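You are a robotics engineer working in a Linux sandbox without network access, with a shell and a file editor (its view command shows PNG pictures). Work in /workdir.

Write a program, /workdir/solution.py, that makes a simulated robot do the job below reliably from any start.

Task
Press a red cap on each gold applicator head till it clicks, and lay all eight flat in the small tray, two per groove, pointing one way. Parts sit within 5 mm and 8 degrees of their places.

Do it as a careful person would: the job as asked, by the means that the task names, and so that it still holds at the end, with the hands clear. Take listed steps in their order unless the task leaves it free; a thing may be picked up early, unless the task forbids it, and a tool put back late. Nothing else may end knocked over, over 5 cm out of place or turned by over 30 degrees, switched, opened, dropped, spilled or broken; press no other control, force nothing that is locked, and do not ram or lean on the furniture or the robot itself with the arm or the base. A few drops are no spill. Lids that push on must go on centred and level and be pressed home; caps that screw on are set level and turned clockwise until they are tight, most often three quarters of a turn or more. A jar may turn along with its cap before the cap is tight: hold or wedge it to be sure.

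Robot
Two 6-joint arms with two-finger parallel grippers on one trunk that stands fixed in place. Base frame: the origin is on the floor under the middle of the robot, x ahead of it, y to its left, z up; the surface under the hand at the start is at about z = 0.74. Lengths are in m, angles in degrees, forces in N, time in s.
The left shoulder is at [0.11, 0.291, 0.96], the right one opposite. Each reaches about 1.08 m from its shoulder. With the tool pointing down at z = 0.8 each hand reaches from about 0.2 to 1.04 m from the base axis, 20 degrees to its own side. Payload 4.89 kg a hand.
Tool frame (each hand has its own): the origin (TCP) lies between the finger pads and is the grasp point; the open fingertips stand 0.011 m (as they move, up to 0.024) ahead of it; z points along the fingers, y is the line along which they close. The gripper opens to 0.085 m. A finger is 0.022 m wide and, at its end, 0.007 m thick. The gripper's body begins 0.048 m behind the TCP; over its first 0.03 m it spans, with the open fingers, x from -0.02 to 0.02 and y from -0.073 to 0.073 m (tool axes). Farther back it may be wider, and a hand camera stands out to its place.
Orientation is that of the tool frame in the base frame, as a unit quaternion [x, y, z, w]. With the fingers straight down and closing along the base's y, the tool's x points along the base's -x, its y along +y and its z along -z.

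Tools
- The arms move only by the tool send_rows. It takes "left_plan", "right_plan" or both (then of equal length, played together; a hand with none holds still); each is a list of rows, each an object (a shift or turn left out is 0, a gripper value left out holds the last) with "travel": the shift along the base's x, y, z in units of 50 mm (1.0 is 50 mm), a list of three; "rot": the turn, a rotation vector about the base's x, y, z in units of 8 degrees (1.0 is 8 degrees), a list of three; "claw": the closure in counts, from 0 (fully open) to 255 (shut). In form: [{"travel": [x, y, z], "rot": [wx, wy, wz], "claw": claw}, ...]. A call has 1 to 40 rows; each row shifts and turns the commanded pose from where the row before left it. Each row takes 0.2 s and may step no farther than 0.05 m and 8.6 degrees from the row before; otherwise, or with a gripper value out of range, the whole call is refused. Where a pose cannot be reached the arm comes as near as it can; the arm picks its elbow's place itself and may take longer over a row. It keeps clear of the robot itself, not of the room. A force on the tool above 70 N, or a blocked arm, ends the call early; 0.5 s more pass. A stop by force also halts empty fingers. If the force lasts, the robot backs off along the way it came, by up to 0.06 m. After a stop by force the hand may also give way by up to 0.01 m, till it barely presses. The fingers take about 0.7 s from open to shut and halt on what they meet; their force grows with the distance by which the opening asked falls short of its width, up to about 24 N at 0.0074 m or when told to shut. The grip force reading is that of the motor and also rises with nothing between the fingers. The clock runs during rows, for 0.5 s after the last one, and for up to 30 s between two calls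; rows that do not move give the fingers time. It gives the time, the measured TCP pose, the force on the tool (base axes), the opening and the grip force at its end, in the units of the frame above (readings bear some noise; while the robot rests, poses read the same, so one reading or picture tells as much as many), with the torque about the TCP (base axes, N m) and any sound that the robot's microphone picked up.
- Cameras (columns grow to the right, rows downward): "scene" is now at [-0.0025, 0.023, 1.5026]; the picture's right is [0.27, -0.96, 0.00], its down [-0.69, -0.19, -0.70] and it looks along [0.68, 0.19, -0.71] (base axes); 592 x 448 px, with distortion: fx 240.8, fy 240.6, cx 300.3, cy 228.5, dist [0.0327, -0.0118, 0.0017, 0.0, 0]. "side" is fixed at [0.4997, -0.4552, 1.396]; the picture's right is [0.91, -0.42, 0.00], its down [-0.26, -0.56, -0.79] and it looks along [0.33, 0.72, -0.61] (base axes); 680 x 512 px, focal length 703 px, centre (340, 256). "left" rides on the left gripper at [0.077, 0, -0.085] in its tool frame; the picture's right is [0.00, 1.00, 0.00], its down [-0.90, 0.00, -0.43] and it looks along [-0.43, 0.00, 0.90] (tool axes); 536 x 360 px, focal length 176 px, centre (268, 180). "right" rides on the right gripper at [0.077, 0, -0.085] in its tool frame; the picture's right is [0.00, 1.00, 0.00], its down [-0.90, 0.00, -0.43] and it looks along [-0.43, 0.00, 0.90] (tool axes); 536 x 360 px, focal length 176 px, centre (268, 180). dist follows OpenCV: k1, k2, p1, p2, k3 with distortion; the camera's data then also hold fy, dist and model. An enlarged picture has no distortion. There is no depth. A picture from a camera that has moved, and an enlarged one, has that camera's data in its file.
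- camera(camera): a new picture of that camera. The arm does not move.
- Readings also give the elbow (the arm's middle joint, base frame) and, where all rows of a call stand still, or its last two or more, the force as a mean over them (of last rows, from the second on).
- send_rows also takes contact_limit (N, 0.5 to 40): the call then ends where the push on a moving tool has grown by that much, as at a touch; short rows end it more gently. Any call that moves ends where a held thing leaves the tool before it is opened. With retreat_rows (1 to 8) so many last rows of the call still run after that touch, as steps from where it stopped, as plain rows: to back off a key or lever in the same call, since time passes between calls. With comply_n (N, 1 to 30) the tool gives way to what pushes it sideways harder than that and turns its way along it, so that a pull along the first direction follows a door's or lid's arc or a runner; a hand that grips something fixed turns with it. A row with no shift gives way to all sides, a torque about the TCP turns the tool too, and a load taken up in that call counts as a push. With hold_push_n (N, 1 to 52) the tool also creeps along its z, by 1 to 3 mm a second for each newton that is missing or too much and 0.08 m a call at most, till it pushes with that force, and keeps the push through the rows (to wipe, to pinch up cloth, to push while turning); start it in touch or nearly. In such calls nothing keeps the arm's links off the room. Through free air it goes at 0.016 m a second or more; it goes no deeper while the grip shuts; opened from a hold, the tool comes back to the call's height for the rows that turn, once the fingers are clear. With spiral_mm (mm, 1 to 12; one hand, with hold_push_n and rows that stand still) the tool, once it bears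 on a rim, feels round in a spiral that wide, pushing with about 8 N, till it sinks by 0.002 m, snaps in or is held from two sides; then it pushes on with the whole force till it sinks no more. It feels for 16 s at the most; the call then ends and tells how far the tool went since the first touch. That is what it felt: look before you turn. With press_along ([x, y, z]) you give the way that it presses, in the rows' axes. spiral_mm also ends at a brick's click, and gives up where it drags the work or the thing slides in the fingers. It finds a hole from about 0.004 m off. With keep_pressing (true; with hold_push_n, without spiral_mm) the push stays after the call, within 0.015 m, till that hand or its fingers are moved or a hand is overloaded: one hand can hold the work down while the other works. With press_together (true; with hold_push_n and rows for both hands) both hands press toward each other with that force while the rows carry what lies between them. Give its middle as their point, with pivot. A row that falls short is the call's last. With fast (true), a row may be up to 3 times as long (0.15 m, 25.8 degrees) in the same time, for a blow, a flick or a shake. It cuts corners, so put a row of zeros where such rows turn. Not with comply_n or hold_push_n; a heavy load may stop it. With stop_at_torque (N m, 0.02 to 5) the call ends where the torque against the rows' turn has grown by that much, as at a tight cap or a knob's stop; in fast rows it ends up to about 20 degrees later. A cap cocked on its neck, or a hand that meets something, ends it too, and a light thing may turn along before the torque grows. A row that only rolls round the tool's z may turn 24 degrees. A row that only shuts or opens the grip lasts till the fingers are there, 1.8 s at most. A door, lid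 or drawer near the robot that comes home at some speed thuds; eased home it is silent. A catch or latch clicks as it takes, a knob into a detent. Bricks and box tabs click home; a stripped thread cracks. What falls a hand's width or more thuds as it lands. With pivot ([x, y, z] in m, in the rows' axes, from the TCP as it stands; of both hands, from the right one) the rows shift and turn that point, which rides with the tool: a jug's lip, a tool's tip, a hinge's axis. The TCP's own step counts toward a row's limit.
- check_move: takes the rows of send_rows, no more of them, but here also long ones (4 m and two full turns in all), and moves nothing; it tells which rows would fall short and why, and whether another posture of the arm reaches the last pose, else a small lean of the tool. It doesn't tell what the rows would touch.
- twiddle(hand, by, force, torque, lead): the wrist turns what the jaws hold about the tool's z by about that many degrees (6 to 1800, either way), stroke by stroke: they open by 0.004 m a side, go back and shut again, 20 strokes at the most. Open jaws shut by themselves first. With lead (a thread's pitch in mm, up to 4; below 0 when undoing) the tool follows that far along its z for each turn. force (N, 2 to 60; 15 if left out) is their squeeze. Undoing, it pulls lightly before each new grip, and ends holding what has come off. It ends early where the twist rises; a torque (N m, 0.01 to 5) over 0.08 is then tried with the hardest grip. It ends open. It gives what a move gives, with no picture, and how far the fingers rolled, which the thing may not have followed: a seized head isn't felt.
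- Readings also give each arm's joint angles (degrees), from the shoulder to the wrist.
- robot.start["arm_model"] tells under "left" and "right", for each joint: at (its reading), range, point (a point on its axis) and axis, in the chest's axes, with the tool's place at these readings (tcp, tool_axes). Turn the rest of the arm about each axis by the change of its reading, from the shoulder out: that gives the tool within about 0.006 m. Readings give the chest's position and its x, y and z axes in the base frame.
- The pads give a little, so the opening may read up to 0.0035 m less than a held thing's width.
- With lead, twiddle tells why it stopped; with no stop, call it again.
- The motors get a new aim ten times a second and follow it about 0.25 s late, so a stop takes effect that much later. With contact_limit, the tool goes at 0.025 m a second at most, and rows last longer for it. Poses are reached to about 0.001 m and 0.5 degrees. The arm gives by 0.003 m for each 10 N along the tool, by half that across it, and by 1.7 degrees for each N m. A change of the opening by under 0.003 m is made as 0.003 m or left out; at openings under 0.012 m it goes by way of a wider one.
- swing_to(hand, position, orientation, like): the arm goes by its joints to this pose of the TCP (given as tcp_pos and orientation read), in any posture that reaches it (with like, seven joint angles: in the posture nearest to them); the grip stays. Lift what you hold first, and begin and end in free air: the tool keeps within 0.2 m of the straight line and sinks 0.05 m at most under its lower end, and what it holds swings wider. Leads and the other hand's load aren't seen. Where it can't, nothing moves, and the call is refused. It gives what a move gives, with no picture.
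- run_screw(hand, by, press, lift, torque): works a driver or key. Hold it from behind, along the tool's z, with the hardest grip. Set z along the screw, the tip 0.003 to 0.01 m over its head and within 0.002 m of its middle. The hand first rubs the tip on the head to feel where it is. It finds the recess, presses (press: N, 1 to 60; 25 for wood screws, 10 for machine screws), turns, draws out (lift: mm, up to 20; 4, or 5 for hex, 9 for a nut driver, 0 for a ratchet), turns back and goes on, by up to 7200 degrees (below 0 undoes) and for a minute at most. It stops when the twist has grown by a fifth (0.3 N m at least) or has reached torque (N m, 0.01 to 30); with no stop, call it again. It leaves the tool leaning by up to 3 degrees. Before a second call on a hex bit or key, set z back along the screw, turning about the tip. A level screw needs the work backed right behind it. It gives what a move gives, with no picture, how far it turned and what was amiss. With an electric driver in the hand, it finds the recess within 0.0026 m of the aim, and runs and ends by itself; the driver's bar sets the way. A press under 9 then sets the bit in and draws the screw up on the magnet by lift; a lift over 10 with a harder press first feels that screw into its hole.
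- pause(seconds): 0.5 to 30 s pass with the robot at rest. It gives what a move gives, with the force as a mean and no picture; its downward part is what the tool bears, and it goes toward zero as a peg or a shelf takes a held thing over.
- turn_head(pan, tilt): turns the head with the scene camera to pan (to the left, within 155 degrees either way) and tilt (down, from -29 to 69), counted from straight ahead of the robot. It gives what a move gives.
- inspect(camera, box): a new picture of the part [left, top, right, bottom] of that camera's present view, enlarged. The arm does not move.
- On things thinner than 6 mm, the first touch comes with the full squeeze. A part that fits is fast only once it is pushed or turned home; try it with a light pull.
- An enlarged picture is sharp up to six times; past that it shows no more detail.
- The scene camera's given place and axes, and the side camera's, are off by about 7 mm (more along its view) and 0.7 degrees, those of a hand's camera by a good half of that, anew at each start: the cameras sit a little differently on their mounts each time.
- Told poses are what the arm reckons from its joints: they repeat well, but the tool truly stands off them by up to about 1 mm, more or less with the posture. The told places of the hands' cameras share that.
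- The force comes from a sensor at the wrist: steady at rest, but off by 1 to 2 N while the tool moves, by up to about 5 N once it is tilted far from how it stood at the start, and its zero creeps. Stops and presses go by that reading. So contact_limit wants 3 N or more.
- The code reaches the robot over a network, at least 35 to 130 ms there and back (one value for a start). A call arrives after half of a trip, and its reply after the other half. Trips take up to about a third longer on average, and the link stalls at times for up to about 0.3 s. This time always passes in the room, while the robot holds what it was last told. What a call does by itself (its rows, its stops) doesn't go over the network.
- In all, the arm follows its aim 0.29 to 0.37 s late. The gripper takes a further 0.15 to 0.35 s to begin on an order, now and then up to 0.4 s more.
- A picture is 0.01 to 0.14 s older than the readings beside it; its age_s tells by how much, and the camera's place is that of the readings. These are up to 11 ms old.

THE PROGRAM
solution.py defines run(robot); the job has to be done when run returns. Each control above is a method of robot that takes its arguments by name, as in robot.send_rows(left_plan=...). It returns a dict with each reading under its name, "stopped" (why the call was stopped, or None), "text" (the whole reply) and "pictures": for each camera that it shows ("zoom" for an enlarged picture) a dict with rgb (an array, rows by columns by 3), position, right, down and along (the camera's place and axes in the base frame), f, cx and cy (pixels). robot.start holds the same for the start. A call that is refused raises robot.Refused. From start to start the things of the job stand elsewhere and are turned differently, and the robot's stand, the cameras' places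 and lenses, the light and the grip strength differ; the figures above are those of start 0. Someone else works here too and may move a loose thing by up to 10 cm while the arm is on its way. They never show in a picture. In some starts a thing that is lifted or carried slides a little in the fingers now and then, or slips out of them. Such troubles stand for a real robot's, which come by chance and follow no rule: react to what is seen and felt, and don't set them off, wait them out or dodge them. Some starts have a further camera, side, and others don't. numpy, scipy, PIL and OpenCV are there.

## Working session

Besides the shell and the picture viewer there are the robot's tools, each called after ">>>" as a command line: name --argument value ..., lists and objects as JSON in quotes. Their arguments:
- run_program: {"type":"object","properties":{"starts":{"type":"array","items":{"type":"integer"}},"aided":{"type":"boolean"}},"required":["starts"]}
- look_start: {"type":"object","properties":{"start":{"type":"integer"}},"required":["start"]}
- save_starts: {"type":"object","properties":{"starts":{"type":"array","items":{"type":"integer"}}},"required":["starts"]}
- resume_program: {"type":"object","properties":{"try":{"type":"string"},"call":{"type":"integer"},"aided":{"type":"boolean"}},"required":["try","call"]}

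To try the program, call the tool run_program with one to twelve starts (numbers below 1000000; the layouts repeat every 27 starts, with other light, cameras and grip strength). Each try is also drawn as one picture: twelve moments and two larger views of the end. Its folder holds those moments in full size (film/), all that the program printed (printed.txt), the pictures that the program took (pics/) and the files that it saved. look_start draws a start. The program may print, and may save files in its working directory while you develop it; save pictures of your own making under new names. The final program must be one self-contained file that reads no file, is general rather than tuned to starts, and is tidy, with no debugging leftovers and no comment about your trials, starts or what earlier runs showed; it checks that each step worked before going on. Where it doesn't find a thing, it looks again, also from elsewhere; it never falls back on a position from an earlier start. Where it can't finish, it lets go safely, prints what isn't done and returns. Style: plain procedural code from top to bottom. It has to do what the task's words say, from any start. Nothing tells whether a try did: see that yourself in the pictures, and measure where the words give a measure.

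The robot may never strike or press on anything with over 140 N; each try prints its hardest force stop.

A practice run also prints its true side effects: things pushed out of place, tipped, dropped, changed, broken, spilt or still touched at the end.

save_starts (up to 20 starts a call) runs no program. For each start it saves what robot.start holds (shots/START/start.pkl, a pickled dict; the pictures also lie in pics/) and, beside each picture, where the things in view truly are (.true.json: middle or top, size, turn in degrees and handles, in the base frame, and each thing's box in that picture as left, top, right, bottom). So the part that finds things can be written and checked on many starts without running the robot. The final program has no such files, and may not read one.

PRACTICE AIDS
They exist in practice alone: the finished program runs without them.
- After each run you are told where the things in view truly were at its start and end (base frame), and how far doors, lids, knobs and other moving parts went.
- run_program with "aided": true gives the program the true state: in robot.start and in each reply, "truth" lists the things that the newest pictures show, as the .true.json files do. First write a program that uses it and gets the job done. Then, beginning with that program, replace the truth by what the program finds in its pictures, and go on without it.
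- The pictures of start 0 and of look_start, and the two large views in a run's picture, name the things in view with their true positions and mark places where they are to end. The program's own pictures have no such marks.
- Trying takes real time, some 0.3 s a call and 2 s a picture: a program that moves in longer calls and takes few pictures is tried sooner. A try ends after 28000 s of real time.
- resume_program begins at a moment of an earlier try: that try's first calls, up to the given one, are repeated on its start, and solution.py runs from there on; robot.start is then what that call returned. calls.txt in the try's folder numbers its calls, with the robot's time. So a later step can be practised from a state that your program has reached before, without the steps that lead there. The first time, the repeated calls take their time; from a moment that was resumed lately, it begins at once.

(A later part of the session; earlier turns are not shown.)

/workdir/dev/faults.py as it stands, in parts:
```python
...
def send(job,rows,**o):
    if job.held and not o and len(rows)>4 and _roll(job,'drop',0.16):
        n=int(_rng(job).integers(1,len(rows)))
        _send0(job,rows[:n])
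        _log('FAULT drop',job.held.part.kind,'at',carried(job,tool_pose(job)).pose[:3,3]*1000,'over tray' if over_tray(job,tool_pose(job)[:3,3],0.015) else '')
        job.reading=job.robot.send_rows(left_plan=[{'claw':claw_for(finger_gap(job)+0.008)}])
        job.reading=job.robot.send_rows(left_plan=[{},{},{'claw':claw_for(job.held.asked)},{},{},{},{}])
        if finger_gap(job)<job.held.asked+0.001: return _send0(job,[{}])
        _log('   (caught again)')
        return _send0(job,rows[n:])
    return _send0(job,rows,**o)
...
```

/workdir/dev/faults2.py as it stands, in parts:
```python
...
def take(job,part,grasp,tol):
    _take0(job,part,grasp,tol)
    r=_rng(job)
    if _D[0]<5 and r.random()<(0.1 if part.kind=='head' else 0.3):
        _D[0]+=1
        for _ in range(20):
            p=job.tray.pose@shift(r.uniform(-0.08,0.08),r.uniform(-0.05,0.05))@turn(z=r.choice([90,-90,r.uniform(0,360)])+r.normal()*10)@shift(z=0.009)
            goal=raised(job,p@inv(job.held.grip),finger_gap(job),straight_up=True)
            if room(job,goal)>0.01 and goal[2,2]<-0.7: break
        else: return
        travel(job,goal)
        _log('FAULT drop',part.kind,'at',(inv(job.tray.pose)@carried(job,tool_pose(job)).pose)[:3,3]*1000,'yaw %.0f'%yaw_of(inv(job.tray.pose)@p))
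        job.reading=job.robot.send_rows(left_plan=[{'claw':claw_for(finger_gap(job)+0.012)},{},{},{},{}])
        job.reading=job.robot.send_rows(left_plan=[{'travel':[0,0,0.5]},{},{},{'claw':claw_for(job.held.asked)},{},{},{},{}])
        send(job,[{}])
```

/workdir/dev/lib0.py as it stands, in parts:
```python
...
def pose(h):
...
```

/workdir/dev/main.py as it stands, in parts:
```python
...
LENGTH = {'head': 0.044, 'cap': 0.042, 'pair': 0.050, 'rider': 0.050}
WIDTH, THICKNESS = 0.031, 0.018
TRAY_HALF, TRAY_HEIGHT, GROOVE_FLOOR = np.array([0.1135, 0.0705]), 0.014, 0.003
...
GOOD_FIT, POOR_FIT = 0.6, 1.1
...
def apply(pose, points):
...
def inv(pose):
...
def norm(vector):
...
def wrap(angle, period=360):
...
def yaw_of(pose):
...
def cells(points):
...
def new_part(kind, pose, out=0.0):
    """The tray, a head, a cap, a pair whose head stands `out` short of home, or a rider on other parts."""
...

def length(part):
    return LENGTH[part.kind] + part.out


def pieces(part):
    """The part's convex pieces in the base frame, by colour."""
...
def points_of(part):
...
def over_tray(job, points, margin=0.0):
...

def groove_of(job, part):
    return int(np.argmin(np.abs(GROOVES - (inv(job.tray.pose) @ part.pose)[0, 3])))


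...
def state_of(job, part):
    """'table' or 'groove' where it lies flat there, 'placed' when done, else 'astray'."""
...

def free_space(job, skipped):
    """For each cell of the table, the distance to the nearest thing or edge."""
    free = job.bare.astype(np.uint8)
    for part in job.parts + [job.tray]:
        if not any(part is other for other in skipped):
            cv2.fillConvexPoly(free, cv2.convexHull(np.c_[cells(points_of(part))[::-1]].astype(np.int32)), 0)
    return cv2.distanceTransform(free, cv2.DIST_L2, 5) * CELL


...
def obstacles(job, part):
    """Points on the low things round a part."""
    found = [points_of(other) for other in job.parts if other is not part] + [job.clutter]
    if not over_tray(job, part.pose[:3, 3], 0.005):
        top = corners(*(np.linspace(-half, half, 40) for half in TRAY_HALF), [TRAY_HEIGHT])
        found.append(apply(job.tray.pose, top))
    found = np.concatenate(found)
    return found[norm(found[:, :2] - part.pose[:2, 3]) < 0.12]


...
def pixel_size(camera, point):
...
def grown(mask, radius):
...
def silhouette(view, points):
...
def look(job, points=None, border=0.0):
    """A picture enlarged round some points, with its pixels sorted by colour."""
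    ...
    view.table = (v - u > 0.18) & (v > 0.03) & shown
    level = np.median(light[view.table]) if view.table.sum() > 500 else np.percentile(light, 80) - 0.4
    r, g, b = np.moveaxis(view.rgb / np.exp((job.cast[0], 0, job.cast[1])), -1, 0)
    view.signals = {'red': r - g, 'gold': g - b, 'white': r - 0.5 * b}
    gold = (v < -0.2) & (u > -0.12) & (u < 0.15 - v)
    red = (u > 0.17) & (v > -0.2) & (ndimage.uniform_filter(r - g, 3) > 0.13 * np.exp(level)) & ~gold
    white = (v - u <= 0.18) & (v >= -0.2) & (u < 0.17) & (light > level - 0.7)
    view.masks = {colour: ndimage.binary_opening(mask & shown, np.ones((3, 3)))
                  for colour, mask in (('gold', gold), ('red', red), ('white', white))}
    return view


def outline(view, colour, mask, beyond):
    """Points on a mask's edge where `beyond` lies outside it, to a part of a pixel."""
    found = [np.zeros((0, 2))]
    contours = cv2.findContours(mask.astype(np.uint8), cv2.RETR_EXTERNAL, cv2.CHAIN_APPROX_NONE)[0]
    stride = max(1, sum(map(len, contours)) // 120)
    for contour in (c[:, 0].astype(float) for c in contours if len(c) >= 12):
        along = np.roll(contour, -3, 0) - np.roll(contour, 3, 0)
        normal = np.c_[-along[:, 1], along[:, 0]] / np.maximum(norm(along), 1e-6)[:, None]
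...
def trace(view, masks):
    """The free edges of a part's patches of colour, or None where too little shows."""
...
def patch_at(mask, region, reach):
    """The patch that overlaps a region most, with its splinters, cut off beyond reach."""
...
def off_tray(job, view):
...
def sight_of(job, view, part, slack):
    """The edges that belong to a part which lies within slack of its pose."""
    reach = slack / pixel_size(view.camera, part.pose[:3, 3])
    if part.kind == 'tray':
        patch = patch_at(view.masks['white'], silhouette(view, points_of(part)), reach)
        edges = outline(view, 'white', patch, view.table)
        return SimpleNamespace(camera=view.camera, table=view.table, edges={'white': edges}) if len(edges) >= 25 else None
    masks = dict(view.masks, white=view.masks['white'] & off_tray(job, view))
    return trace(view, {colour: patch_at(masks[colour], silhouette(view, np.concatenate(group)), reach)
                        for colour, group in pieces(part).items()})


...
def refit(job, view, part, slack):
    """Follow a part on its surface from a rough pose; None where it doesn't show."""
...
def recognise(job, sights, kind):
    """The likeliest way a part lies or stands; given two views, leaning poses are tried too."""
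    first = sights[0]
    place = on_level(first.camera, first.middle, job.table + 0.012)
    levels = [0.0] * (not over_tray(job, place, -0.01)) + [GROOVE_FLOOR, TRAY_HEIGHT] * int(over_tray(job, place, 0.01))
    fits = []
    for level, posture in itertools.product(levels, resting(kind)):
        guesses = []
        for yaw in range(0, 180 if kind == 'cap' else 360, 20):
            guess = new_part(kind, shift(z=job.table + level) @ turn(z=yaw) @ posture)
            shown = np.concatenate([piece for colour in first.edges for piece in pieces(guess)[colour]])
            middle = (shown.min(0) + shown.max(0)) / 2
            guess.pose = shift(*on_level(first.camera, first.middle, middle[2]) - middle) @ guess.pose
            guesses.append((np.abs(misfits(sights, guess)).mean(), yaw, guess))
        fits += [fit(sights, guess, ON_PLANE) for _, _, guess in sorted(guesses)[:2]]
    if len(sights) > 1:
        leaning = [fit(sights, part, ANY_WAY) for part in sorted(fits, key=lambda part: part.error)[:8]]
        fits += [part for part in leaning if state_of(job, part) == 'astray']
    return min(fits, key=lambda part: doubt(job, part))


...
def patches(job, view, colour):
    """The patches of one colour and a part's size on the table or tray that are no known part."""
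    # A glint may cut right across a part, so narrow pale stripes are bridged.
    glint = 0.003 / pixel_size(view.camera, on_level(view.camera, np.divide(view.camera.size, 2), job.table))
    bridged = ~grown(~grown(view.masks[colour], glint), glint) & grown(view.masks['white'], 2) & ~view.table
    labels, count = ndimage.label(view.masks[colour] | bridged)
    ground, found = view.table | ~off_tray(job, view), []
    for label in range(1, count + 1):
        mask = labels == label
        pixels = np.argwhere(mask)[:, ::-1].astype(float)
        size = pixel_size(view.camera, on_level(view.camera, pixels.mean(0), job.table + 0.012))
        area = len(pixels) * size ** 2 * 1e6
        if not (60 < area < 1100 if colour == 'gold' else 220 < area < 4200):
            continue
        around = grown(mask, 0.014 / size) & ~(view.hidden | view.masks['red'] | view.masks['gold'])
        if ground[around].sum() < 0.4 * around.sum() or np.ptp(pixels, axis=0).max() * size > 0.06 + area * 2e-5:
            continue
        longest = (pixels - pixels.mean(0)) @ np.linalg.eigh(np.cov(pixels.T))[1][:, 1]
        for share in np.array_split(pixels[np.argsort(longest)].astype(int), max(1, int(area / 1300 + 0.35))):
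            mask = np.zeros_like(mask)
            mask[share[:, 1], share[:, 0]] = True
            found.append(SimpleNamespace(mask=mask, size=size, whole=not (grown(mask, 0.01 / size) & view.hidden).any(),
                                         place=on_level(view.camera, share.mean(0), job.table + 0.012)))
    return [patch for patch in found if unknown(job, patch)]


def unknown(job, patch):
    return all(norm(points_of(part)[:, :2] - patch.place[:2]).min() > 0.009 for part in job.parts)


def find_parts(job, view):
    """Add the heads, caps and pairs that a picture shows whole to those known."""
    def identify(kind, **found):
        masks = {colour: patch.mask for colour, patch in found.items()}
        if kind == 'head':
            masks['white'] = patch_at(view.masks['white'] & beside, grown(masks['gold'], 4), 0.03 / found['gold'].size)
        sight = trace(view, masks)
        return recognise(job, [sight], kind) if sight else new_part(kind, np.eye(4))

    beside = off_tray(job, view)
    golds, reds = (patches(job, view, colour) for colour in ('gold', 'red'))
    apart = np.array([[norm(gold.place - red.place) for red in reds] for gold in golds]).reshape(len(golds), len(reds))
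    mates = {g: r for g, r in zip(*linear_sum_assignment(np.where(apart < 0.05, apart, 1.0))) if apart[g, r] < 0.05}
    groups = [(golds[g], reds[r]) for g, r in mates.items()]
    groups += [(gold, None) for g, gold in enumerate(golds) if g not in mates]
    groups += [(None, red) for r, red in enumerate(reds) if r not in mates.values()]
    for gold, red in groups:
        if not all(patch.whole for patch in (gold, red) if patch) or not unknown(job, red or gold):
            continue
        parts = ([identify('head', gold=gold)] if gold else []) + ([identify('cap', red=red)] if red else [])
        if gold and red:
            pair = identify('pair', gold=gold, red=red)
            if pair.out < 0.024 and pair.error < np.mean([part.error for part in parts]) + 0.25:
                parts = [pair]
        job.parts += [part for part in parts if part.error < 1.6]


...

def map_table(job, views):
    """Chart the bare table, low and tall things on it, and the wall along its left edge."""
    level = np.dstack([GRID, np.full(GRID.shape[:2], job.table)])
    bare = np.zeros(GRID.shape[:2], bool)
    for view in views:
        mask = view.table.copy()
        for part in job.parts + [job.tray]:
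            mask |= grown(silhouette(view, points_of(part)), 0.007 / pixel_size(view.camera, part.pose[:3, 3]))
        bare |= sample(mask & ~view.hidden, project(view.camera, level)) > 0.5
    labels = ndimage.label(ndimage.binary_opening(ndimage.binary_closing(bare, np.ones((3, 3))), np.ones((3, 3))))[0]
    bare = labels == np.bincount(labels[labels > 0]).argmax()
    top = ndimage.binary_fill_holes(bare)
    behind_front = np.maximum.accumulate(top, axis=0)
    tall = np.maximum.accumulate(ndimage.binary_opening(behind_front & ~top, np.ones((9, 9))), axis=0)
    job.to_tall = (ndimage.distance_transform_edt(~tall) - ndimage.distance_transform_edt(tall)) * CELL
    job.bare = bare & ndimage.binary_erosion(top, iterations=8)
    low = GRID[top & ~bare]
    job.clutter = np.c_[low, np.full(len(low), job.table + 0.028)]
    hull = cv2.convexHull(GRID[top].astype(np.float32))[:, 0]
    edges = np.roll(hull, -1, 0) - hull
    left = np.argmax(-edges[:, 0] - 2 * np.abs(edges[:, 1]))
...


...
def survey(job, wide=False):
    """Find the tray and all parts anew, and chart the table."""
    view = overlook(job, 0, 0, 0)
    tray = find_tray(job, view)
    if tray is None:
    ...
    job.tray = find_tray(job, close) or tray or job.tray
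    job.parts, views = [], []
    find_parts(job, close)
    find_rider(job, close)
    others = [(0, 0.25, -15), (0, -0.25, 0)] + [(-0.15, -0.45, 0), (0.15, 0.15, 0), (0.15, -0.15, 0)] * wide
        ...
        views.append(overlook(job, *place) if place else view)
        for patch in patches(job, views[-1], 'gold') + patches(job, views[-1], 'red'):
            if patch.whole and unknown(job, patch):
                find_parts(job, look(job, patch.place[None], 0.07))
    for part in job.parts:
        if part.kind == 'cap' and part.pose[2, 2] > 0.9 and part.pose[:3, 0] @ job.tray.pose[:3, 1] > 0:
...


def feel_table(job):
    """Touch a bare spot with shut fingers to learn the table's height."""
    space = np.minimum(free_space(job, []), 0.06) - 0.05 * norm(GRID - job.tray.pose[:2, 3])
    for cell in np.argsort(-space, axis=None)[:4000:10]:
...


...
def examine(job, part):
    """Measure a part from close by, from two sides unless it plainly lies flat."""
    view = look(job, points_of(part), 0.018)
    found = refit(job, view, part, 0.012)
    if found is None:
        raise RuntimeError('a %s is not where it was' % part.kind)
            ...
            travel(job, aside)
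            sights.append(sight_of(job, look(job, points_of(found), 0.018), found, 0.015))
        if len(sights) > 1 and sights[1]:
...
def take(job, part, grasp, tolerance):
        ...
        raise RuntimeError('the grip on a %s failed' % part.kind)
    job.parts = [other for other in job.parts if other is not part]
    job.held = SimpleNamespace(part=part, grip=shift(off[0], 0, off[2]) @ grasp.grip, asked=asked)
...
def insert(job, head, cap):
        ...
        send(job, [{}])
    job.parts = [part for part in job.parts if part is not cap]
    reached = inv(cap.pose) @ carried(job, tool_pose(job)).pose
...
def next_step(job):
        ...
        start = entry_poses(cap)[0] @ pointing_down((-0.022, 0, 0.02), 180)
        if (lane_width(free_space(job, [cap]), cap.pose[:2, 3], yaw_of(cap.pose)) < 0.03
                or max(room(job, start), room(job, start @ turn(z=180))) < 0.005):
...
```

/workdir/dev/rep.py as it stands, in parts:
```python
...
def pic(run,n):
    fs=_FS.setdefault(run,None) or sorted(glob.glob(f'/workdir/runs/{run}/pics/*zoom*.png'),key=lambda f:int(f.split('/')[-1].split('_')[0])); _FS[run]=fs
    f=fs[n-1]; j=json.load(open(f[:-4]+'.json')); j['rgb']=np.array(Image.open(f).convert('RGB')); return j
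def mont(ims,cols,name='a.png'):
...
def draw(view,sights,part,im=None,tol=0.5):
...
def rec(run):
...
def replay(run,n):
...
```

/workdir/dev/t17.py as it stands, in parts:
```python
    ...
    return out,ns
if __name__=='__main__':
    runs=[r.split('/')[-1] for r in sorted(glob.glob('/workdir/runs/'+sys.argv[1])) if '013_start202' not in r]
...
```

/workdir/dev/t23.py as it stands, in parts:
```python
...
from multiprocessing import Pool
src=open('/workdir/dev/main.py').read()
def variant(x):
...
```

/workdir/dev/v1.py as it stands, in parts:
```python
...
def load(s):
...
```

View /workdir/a.png

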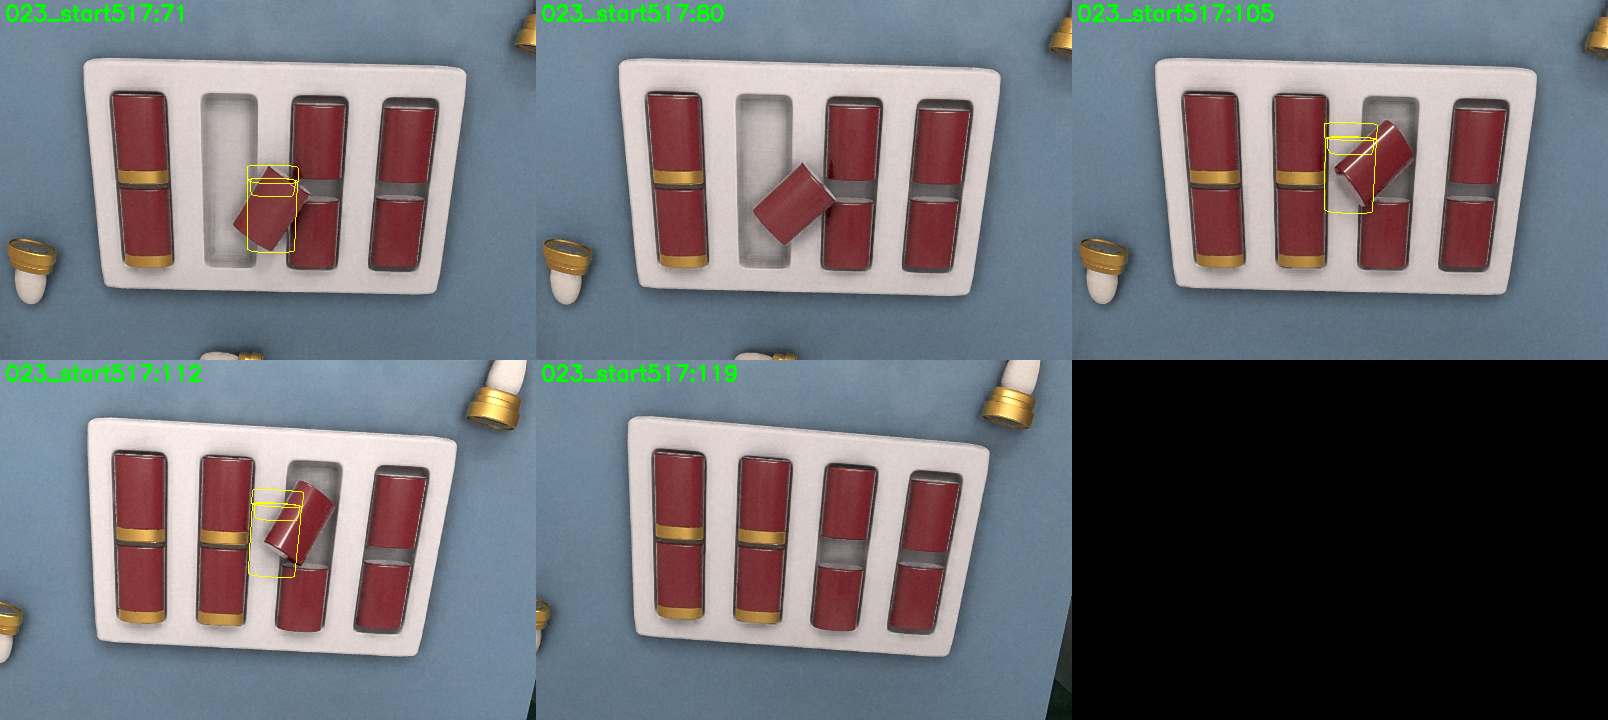

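```bash
cd /workdir; cp dev/main.py dev/main_023.py; cp dev/main_022.py dev/main.py; python - <<'E'
s=open('dev/main.py').read()
def rep(old,new):
    global s
    assert s.count(old)==1,old; s=s.replace(old,new)
rep('''def groove_of(job, part):''','''def settled(job):
    """The parts that lie flat in the grooves."""
    return [part for part in job.parts if state_of(job, part) in ('groove', 'placed')]


def groove_of(job, part):''')
rep('''                  for colour, mask in (('gold', gold), ('red', red), ('white', white))}
    return view
''','''                  for colour, mask in (('gold', gold), ('red', red), ('white', white))}
    view.taken = np.zeros_like(shown)
    return view


def set_apart(view, parts):
    """Mark the pixels of known parts, so that they don't count toward one that touches them."""
    for part in parts:
        view.taken |= grown(silhouette(view, points_of(part)), 0.0012 / pixel_size(view.camera, part.pose[:3, 3]))
    return view
''')
rep('''    return trace(view, {colour: patch_at(masks[colour], silhouette(view, np.concatenate(group)), reach)
''','''    return trace(view, {colour: patch_at(masks[colour] & ~view.taken, silhouette(view, np.concatenate(group)), reach)
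''')
rep('''ndimage.label(view.masks[colour] | bridged)''','''ndimage.label((view.masks[colour] | bridged) & ~view.taken)''')
rep('''    """Find the tray and all parts anew, and chart the table."""
''','''    """Find the tray and all parts anew, and chart the table."""
    before = [new_part(part.kind, inv(job.tray.pose) @ part.pose) for part in settled(job)]
''')
rep('''    job.parts, views = [], []
    find_parts(job, close)
''','''    find_in_tray(job, close, before)
    views = []
''')
rep('''        for patch in patches(job, views[-1], 'gold') + patches(job, views[-1], 'red'):
            if patch.whole and unknown(job, patch):
                find_parts(job, look(job, patch.place[None], 0.07))
''','''        for patch in patches(job, views[-1], 'gold') + patches(job, views[-1], 'red'):
            if patch.whole and unknown(job, patch):
                find_parts(job, set_apart(look(job, patch.place[None], 0.07), settled(job)))
''')
rep('''def map_table(job, views):''','''def find_in_tray(job, view, before):
    """Measure again the parts that lay in the grooves, then find what else the picture shows."""
    again = [refit(job, view, new_part(part.kind, job.tray.pose @ part.pose), 0.003) for part in before]
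    job.parts = [part for part in again if part and part.error < GOOD_FIT]
    job.parts = settled(job)
    find_parts(job, set_apart(view, job.parts))


def map_table(job, views):''')
rep('''    view = look(job, points_of(part), 0.018)
    found = refit(job, view, part, 0.012)
''','''    beneath = settled(job) if state_of(job, part) == 'astray' else []
    view = set_apart(look(job, points_of(part), 0.018), beneath)
    found = refit(job, view, part, 0.012)
''')
rep('''            sights.append(sight_of(job, look(job, points_of(found), 0.018), found, 0.015))''',
'''            sights.append(sight_of(job, set_apart(look(job, points_of(found), 0.018), beneath), found, 0.015))''')
open('dev/main.py','w').write(s)
E
cd dev; cat > t25.py <<'E'
from rep import *
import os,re
from multiprocessing import Pool
LENGTH['rider']=0.05
def cases(run):
    L=open(f'/workdir/runs/{run}/log.txt').read().split('\n')
    return [(run,int(re.search(r' p(\d+) ',l).group(1)),l.split('FAULT drop ')[1].split()[0]) for l in L if 'FAULT drop' in l and ('yaw' in l or 'over tray' in l)]
def one(c):
    run,n0,kind=c; R=rec(run)
    n=next((i for i in range(n0+1,len(R)) if R[i-1]['who']=='survey'),None)
    if n is None or n>n0+4: return None
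    old=SimpleNamespace(tray=R[n0]['tray'],parts=[p for p in R[n0]['parts'] if p.kind!='rider'],table=R[n0]['table'])
    before=[new_part(p.kind,inv(old.tray.pose)@p.pose) for p in settled(old)]
    job,v,r=replay(run,n); job.tray=R[n]['tray']; job.held=None
    find_in_tray(job,v,before)
    T=[t for t in r['truth'] if 'centre' in t and ('cap' in t['name'] or 'head' in t['name']) and over_tray(job,np.array(t['centre']),0.02)]
    im=v.rgb.copy(); txt=[]
    for p in job.parts:
        if not over_tray(job,p.pose[:3,3],0.02): continue
        st=state_of(job,p)
        if st=='astray' or p.error>0.5:
            im=draw(v,[],p,im)
            cc=apply(p.pose,[length(p)/2-0.021,0,0]) if p.kind=='pair' else p.pose[:3,3]
            TT=[t for t in T if ('head' if p.kind=='head' else 'cap') in t['name']]
            t=min(TT,key=lambda t:norm(cc-t['centre']),default=None)
            txt.append('%s %s e%.2f up%.1f d%s dy%.0f tl%d'%(p.kind,st,p.error,p.pose[2,2],((t['centre']-cc)*1000).round().astype(int).tolist(),wrap(t['yaw']+90-yaw_of(p.pose),180),t['tilt']) if t else p.kind+' ?')
    nt=sum(over_tray(job,p.pose[:3,3],0.02) for p in job.parts)
    cv2.putText(im,'%s:%d'%(run[4:],n),(5,20),0,0.7,(0,255,0),2)
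    return '%s:%d %s before %d now %d %s'%(run[9:],n,kind,len(before),nt,txt),im[40:340,70:480] if False else im
if __name__=='__main__':
    runs=[d for d in sorted(os.listdir('/workdir/runs')) if d.startswith(tuple(sys.argv[1].split(',')))]
    C=sum([cases(r) for r in runs],[])
    with Pool(2) as P: res=[x for x in P.map(one,C) if x]
    for x in res: print(x[0])
    pickle.dump(res,open('/tmp/t25.pkl','wb'))
E
time python t25.py 023_,022_start500
```

```text
500:58 cap before 6 now 7 []
500:211 pair before 7 now 8 ['pair astray e0.13 up1.0 d[0, -3, 1] dy2 tl90']
512:31 pair before 6 now 6 ['pair astray e0.90 up1.0 d[-1, -2, 8] dy-0 tl90']
512:58 pair before 6 now 7 []
512:82 pair before 7 now 8 ['pair astray e0.19 up1.0 d[-2, -1, 1] dy-1 tl90']
512:105 pair before 7 now 8 ['cap astray e0.11 up1.0 d[-1, -1, 5] dy-1 tl102']
512:128 pair before 7 now 9 ['head astray e0.36 up0.0 d[9, 8, -13] dy4 tl111', 'cap astray e0.57 up1.0 d[1, 2, -3] dy-3 tl111']
513:22 cap before 7 now 8 ['cap astray e0.17 up1.0 d[1, -2, 7] dy1 tl88']
513:44 cap before 7 now 8 ['cap astray e0.20 up1.0 d[1, 0, 1] dy-2 tl90']
513:66 head before 7 now 8 ['head astray e0.65 up1.0 d[1, 0, 0] dy1 tl99']
513:148 cap before 6 now 8 ['cap groove e0.52 up1.0 d[2, 0, 0] dy-0 tl90', 'head astray e0.66 up1.0 d[1, 0, 0] dy1 tl99', 'cap astray e0.16 up1.0 d[1, 0, 1] dy-2 tl90']
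513:172 cap before 6 now 8 ['cap groove e0.57 up1.0 d[24, 15, 14] dy10 tl98', 'head astray e0.61 up1.0 d[2, 0, 0] dy2 tl99', 'cap astray e0.23 up1.0 d[2, 0, 3] dy2 tl98']
514:29 cap before 6 now 5 []
514:54 pair before 6 now 7 ['pair astray e0.24 up1.0 d[-1, 3, 1] dy3 tl90']
514:91 cap before 7 now 8 ['cap astray e0.46 up1.0 d[-2, 4, 0] dy-7 tl70']
514:110 cap before 6 now 7 ['cap astray e0.13 up1.0 d[-1, 2, 0] dy-1 tl90']
514:129 cap before 7 now 8 ['cap astray e0.10 up1.0 d[-1, 2, 1] dy-3 tl90']
515:23 cap before 7 now 8 ['cap astray e0.16 up1.0 d[-1, -2, 1] dy-2 tl90']
515:42 cap before 6 now 7 ['cap astray e0.09 up1.0 d[0, -2, 1] dy-2 tl90']
515:58 pair before 6 now 6 []
515:90 head before 7 now 7 []
515:151 pair before 7 now 8 ['cap astray e0.46 up1.0 d[1, -3, 9] dy-5 tl112']
516:28 cap before 6 now 6 []
516:62 pair before 7 now 8 ['pair astray e0.19 up1.0 d[-1, 1, 1] dy-3 tl90']
516:73 pair before 7 now 8 ['cap astray e0.21 up1.0 d[-13, -1, 6] dy3 tl77']
516:117 cap before 7 now 7 ['cap astray e0.53 up1.0 d[-2, 1, 8] dy-1 tl90']
516:159 pair before 6 now 7 ['pair astray e0.30 up1.0 d[-1, 0, 0] dy-0 tl90']
517:28 cap before 6 now 7 ['cap astray e0.21 up1.0 d[1, -3, 1] dy-0 tl90']
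517:71 cap before 6 now 7 ['cap astray e0.15 up1.0 d[1, -2, 1] dy-0 tl90']
517:105 cap before 7 now 8 ['cap astray e0.83 up1.0 d[2, -1, -3] dy-8 tl69']
517:129 head before 7 now 8 ['head astray e0.77 up1.0 d[22, -18, -5] dy1 tl120']
517:163 cap before 6 now 7 ['cap astray e0.02 up1.0 d[3, -3, 1] dy2 tl90']
518:44 cap before 7 now 8 ['cap astray e0.13 up1.0 d[1, -1, 0] dy0 tl90']
518:121 cap before 5 now 7 ['cap astray e0.40 up1.0 d[1, -1, -2] dy-2 tl72', 'cap astray e0.08 up1.0 d[1, -1, 0] dy0 tl90']
518:133 cap before 5 now 7 ['cap astray e0.52 up1.0 d[4, -1, -3] dy-4 tl68', 'cap astray e0.09 up1.0 d[2, 0, 0] dy0 tl90']
518:147 pair before 5 now 7 ['pair astray e0.23 up1.0 d[1, -1, 1] dy0 tl90', 'cap astray e0.10 up1.0 d[2, 0, 0] dy1 tl90']
518:179 pair before 6 now 7 []
519:29 cap before 6 now 7 ['cap astray e0.19 up1.0 d[1, 1, 1] dy0 tl90']
519:43 cap before 6 now 7 ['cap astray e0.12 up1.0 d[2, 0, 3] dy-2 tl93']
519:69 pair before 6 now 7 []
519:81 pair before 6 now 7 ['pair astray e0.26 up1.0 d[1, 0, 1] dy0 tl90']
519:125 pair before 7 now 8 ['cap astray e0.25 up1.0 d[1, -1, 7] dy1 tl94']
real	0m40.352s
user	1m6.674s
sys	0m0.654s
```

```bash
cd /workdir/dev; cat > t26.py <<'E'
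from rep import *
res=pickle.load(open('/tmp/t25.pkl','rb'))
ims=[x[1] for x in res if x[0].split()[0] in sys.argv[1:]]
mont(ims,4)
a=cv2.imread('/workdir/a.png'); cv2.imwrite('/workdir/a.png',cv2.resize(a,None,fx=0.75,fy=0.75,interpolation=cv2.INTER_AREA))
E
python t26.py 512:105 512:128 513:172 514:29 515:58 515:90 515:151 516:28 516:73 517:129 518:179 519:125
```

```text
(no output)
```

View /workdir/a.png

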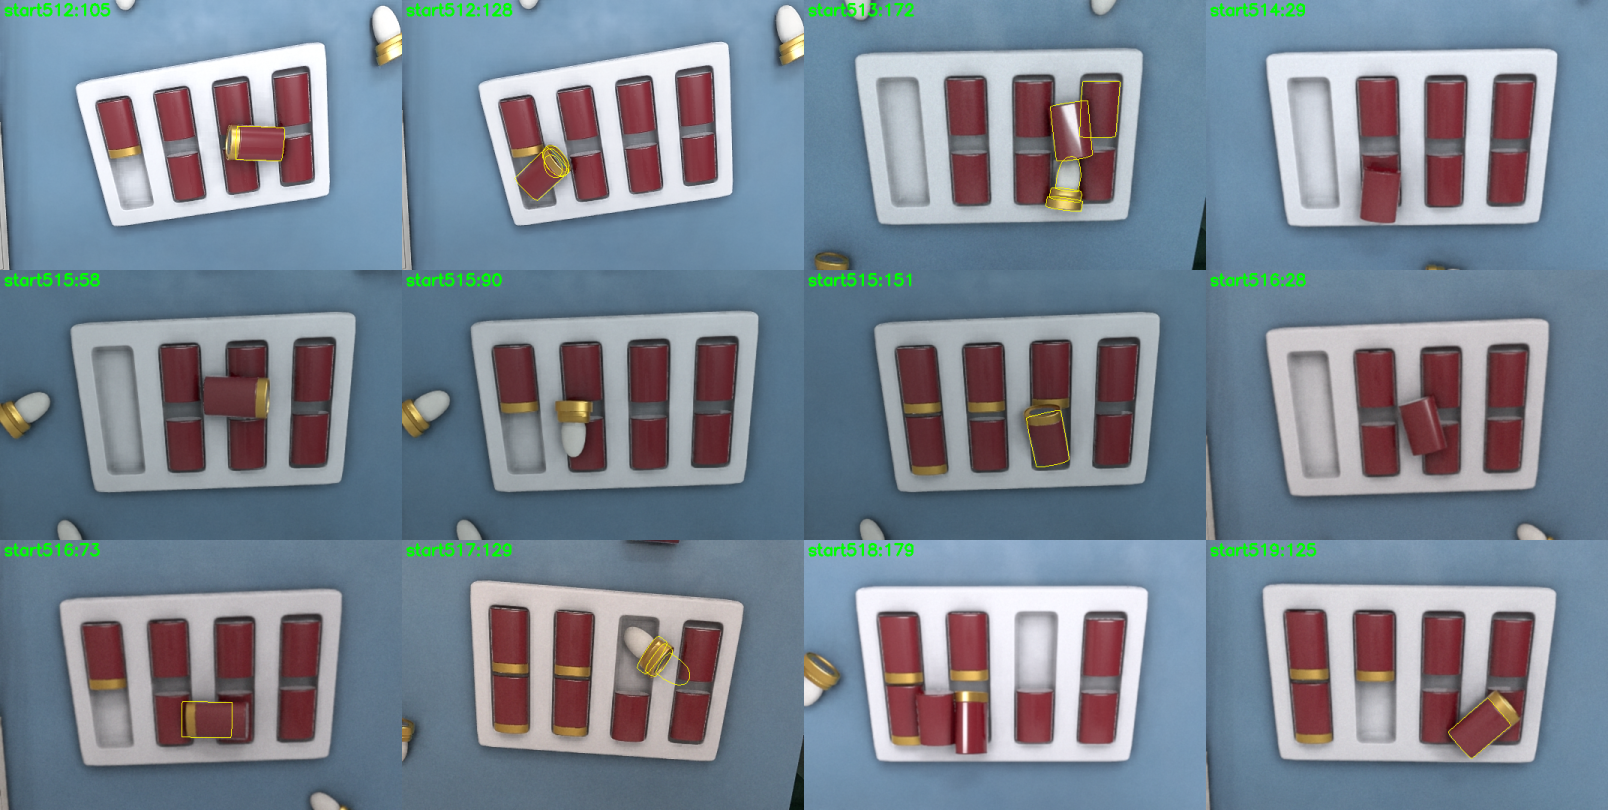

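```bash
cd /workdir; python - <<'E'
s=open('dev/main.py').read()
def rep(old,new):
    global s
    assert s.count(old)==1,old; s=s.replace(old,new)
rep('''    view.taken = np.zeros_like(shown)
''','''    view.apart, view.taken = [], {colour: np.zeros_like(shown) for colour in view.masks}
''')
rep('''    for part in parts:
        view.taken |= grown(silhouette(view, points_of(part)), 0.0012 / pixel_size(view.camera, part.pose[:3, 3]))
    return view
''','''    view.apart = parts
    for part in parts:
        border = 0.0012 / pixel_size(view.camera, part.pose[:3, 3])
        for colour, group in pieces(part).items():
            view.taken[colour] |= grown(silhouette(view, group[0]), border)
    return view
''')
rep('''    masks = dict(view.masks, white=view.masks['white'] & off_tray(job, view))
    return trace(view, {colour: patch_at(masks[colour] & ~view.taken, silhouette(view, np.concatenate(group)), reach)
''','''    masks = {colour: mask & ~view.taken[colour] for colour, mask in view.masks.items()}
    masks['white'] &= off_tray(job, view)
    return trace(view, {colour: patch_at(masks[colour], silhouette(view, np.concatenate(group)), reach)
''')
rep('''& ~view.taken)''','''& ~view.taken[colour])''')
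rep('''    return [patch for patch in found if unknown(job, patch)]


def unknown(job, patch):
    return all(norm(points_of(part)[:, :2] - patch.place[:2]).min() > 0.009 for part in job.parts)
''','''    return [patch for patch in found if unknown(job, view, patch)]


def unknown(job, view, patch):
    return all(norm(points_of(part)[:, :2] - patch.place[:2]).min() > 0.009 for part in besides(job.parts, *view.apart))
''')
rep("not unknown(job, red or gold)","not unknown(job, view, red or gold)")
rep('''            if patch.whole and unknown(job, patch):
                find_parts(job, set_apart(look(job, patch.place[None], 0.07), settled(job)))
''','''            if patch.whole and unknown(job, views[-1], patch):
                find_parts(job, look(job, patch.place[None], 0.07))
''')
rep('''def length(part):''','''def besides(parts, *skipped):
    return [part for part in parts if not any(part is other for other in skipped)]


def length(part):''')
rep('''    for part in job.parts + [job.tray]:
        if not any(part is other for other in skipped):
            cv2.fillConvexPoly(free, cv2.convexHull(np.c_[cells(points_of(part))[::-1]].astype(np.int32)), 0)
''','''    for part in besides(job.parts, *skipped) + [job.tray]:
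        cv2.fillConvexPoly(free, cv2.convexHull(np.c_[cells(points_of(part))[::-1]].astype(np.int32)), 0)
''')
rep("def free_space(job, skipped):","def free_space(job, *skipped):")
s=s.replace("free_space(job, [])","free_space(job)").replace("free_space(job, [cap])","free_space(job, cap)")
rep("[points_of(other) for other in job.parts if other is not part]","[points_of(other) for other in besides(job.parts, part)]")
rep("job.parts = [other for other in job.parts if other is not part]","job.parts = besides(job.parts, part)")
rep("job.parts = [part for part in job.parts if part is not cap]","job.parts = besides(job.parts, cap)")
rep('''    again = [refit(job, view, new_part(part.kind, job.tray.pose @ part.pose), 0.003) for part in before]
    job.parts = [part for part in again if part and part.error < GOOD_FIT]
    job.parts = settled(job)
    find_parts(job, set_apart(view, job.parts))
''','''    job.parts = []
    for part in (new_part(old.kind, job.tray.pose @ old.pose) for old in before):
        found = refit(job, view, part, 0.003)
        if found and found.error < GOOD_FIT and state_of(job, found) != 'astray':
            job.parts.append(found)
        elif part.kind == 'cap' and view.masks['red'][silhouette(view, points_of(part))].mean() > 0.9:
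            # Its edges are hidden under another part.
            job.parts.append(part)
    find_parts(job, set_apart(view, list(job.parts)))
''')
rep('''    levels = [0.0] * (not over_tray(job, place, -0.01)) + [GROOVE_FLOOR, TRAY_HEIGHT] * int(over_tray(job, place, 0.01))
''','''    levels = [] if over_tray(job, place, -0.01) else [0.0]
    if over_tray(job, place, 0.01):
        levels += [GROOVE_FLOOR, TRAY_HEIGHT, GROOVE_FLOOR + THICKNESS]
''')
open('dev/main.py','w').write(s)
E
cd dev; time python t25.py 023_,022_start500 | cut -c1-170
```

```text
500:58 cap before 6 now 7 []
500:211 pair before 7 now 8 ['pair astray e0.20 up1.0 d[-2, -3, 1] dy5 tl90']
512:31 pair before 6 now 7 ['cap groove einf up1.0 d[-1, -1, 0] dy0 tl90', 'head astray e0.75 up0.0 d[-12, -14, -12] dy-2 tl90']
512:58 pair before 6 now 7 []
512:82 pair before 7 now 8 ['pair astray e0.17 up1.0 d[-2, -1, 1] dy-1 tl90']
512:105 pair before 7 now 8 ['pair astray e0.12 up1.0 d[-1, -1, 5] dy-1 tl102']
512:128 pair before 7 now 9 ['head astray e0.35 up0.0 d[9, 10, -20] dy3 tl111', 'cap astray e0.57 up1.0 d[1, 2, -3] dy-3 tl111']
513:22 cap before 7 now 8 ['cap astray e0.17 up1.0 d[1, -2, 7] dy1 tl88']
513:44 cap before 7 now 8 ['cap astray e0.20 up1.0 d[1, 0, 1] dy-2 tl90']
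513:66 head before 7 now 8 ['head astray e0.59 up1.0 d[1, 0, 0] dy0 tl99']
513:148 cap before 6 now 8 ['cap groove e0.52 up1.0 d[2, 0, 0] dy-0 tl90', 'head astray e0.59 up1.0 d[1, 0, 0] dy1 tl99', 'cap astray e0.16 up1.0 d[1, 0, 1] dy-2 tl90']
513:172 cap before 6 now 8 ['cap groove e0.57 up1.0 d[24, 15, 14] dy10 tl98', 'head astray e0.56 up1.0 d[2, 0, 0] dy1 tl99', 'cap astray e0.20 up1.0 d[1, 1, -4] dy2 tl98'
514:29 cap before 6 now 7 ['cap groove einf up1.0 d[0, 2, 0] dy-0 tl90', 'cap astray e0.13 up1.0 d[-1, 0, 8] dy-0 tl90']
514:54 pair before 6 now 7 ['pair astray e0.23 up1.0 d[0, 2, 1] dy-1 tl90']
514:91 cap before 7 now 8 ['cap astray e0.46 up1.0 d[-2, 4, 0] dy-7 tl70']
514:110 cap before 6 now 7 ['cap astray e0.13 up1.0 d[-1, 2, 0] dy-1 tl90']
514:129 cap before 7 now 8 ['cap astray e0.06 up1.0 d[-1, 2, 1] dy-3 tl90']
515:23 cap before 7 now 8 ['cap astray e0.16 up1.0 d[-1, -2, 1] dy-2 tl90']
515:42 cap before 6 now 7 ['cap astray e0.09 up1.0 d[0, -2, 1] dy-2 tl90']
515:58 pair before 6 now 7 ['pair astray e0.53 up1.0 d[-2, -2, 6] dy2 tl106']
515:90 head before 7 now 8 ['head astray e0.58 up1.0 d[-1, -4, 19] dy2 tl78']
515:151 pair before 7 now 8 ['pair astray e0.52 up1.0 d[1, -4, 9] dy-6 tl112']
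516:28 cap before 6 now 7 ['cap astray e0.16 up1.0 d[0, 0, 4] dy2 tl96']
516:62 pair before 7 now 8 ['pair astray e0.24 up1.0 d[-1, 1, 1] dy-3 tl90']
516:73 pair before 7 now 8 ['pair astray e0.22 up1.0 d[0, -1, 6] dy3 tl77']
516:117 cap before 7 now 8 ['head astray e0.52 up1.0 d[7, -2, -8] dy21 tl90', 'cap astray e0.52 up1.0 d[0, 1, 1] dy-0 tl90']
516:159 pair before 6 now 7 ['pair astray e0.24 up1.0 d[-1, 0, 0] dy0 tl90']
517:28 cap before 6 now 7 ['cap astray e0.21 up1.0 d[1, -3, 1] dy-0 tl90']
517:71 cap before 6 now 7 ['cap astray e0.15 up1.0 d[1, -2, 1] dy-0 tl90']
517:105 cap before 7 now 8 ['cap astray e0.83 up1.0 d[2, -1, -3] dy-8 tl69']
517:129 head before 7 now 8 ['head astray e0.74 up1.0 d[21, -17, -12] dy2 tl120']
517:163 cap before 6 now 7 ['cap astray e0.03 up1.0 d[3, -3, 1] dy2 tl90']
518:44 cap before 7 now 8 ['cap astray e0.13 up1.0 d[1, -1, 0] dy1 tl90']
518:121 cap before 5 now 7 ['cap astray e0.40 up1.0 d[1, -1, -2] dy-2 tl72', 'cap astray e0.08 up1.0 d[1, -1, 0] dy1 tl90']
518:133 cap before 5 now 7 ['cap astray e0.52 up1.0 d[4, -1, -3] dy-4 tl68', 'cap astray e0.09 up1.0 d[2, 0, 0] dy0 tl90']
518:147 pair before 5 now 7 ['pair astray e0.23 up1.0 d[1, -1, 1] dy-0 tl90', 'cap astray e0.09 up1.0 d[2, 0, 0] dy1 tl90']
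518:179 pair before 6 now 7 []
519:29 cap before 6 now 7 ['cap astray e0.19 up1.0 d[1, 1, 1] dy0 tl90']
519:43 cap before 6 now 7 ['cap astray e0.12 up1.0 d[2, 0, 3] dy-2 tl93']
519:69 pair before 6 now 7 []
519:81 pair before 6 now 7 ['pair astray e0.21 up1.0 d[1, 0, 1] dy0 tl90']
519:125 pair before 7 now 8 ['pair astray e0.20 up1.0 d[0, 1, 0] dy2 tl94']
real	1m3.279s
user	1m43.664s
sys	0m0.582s
```

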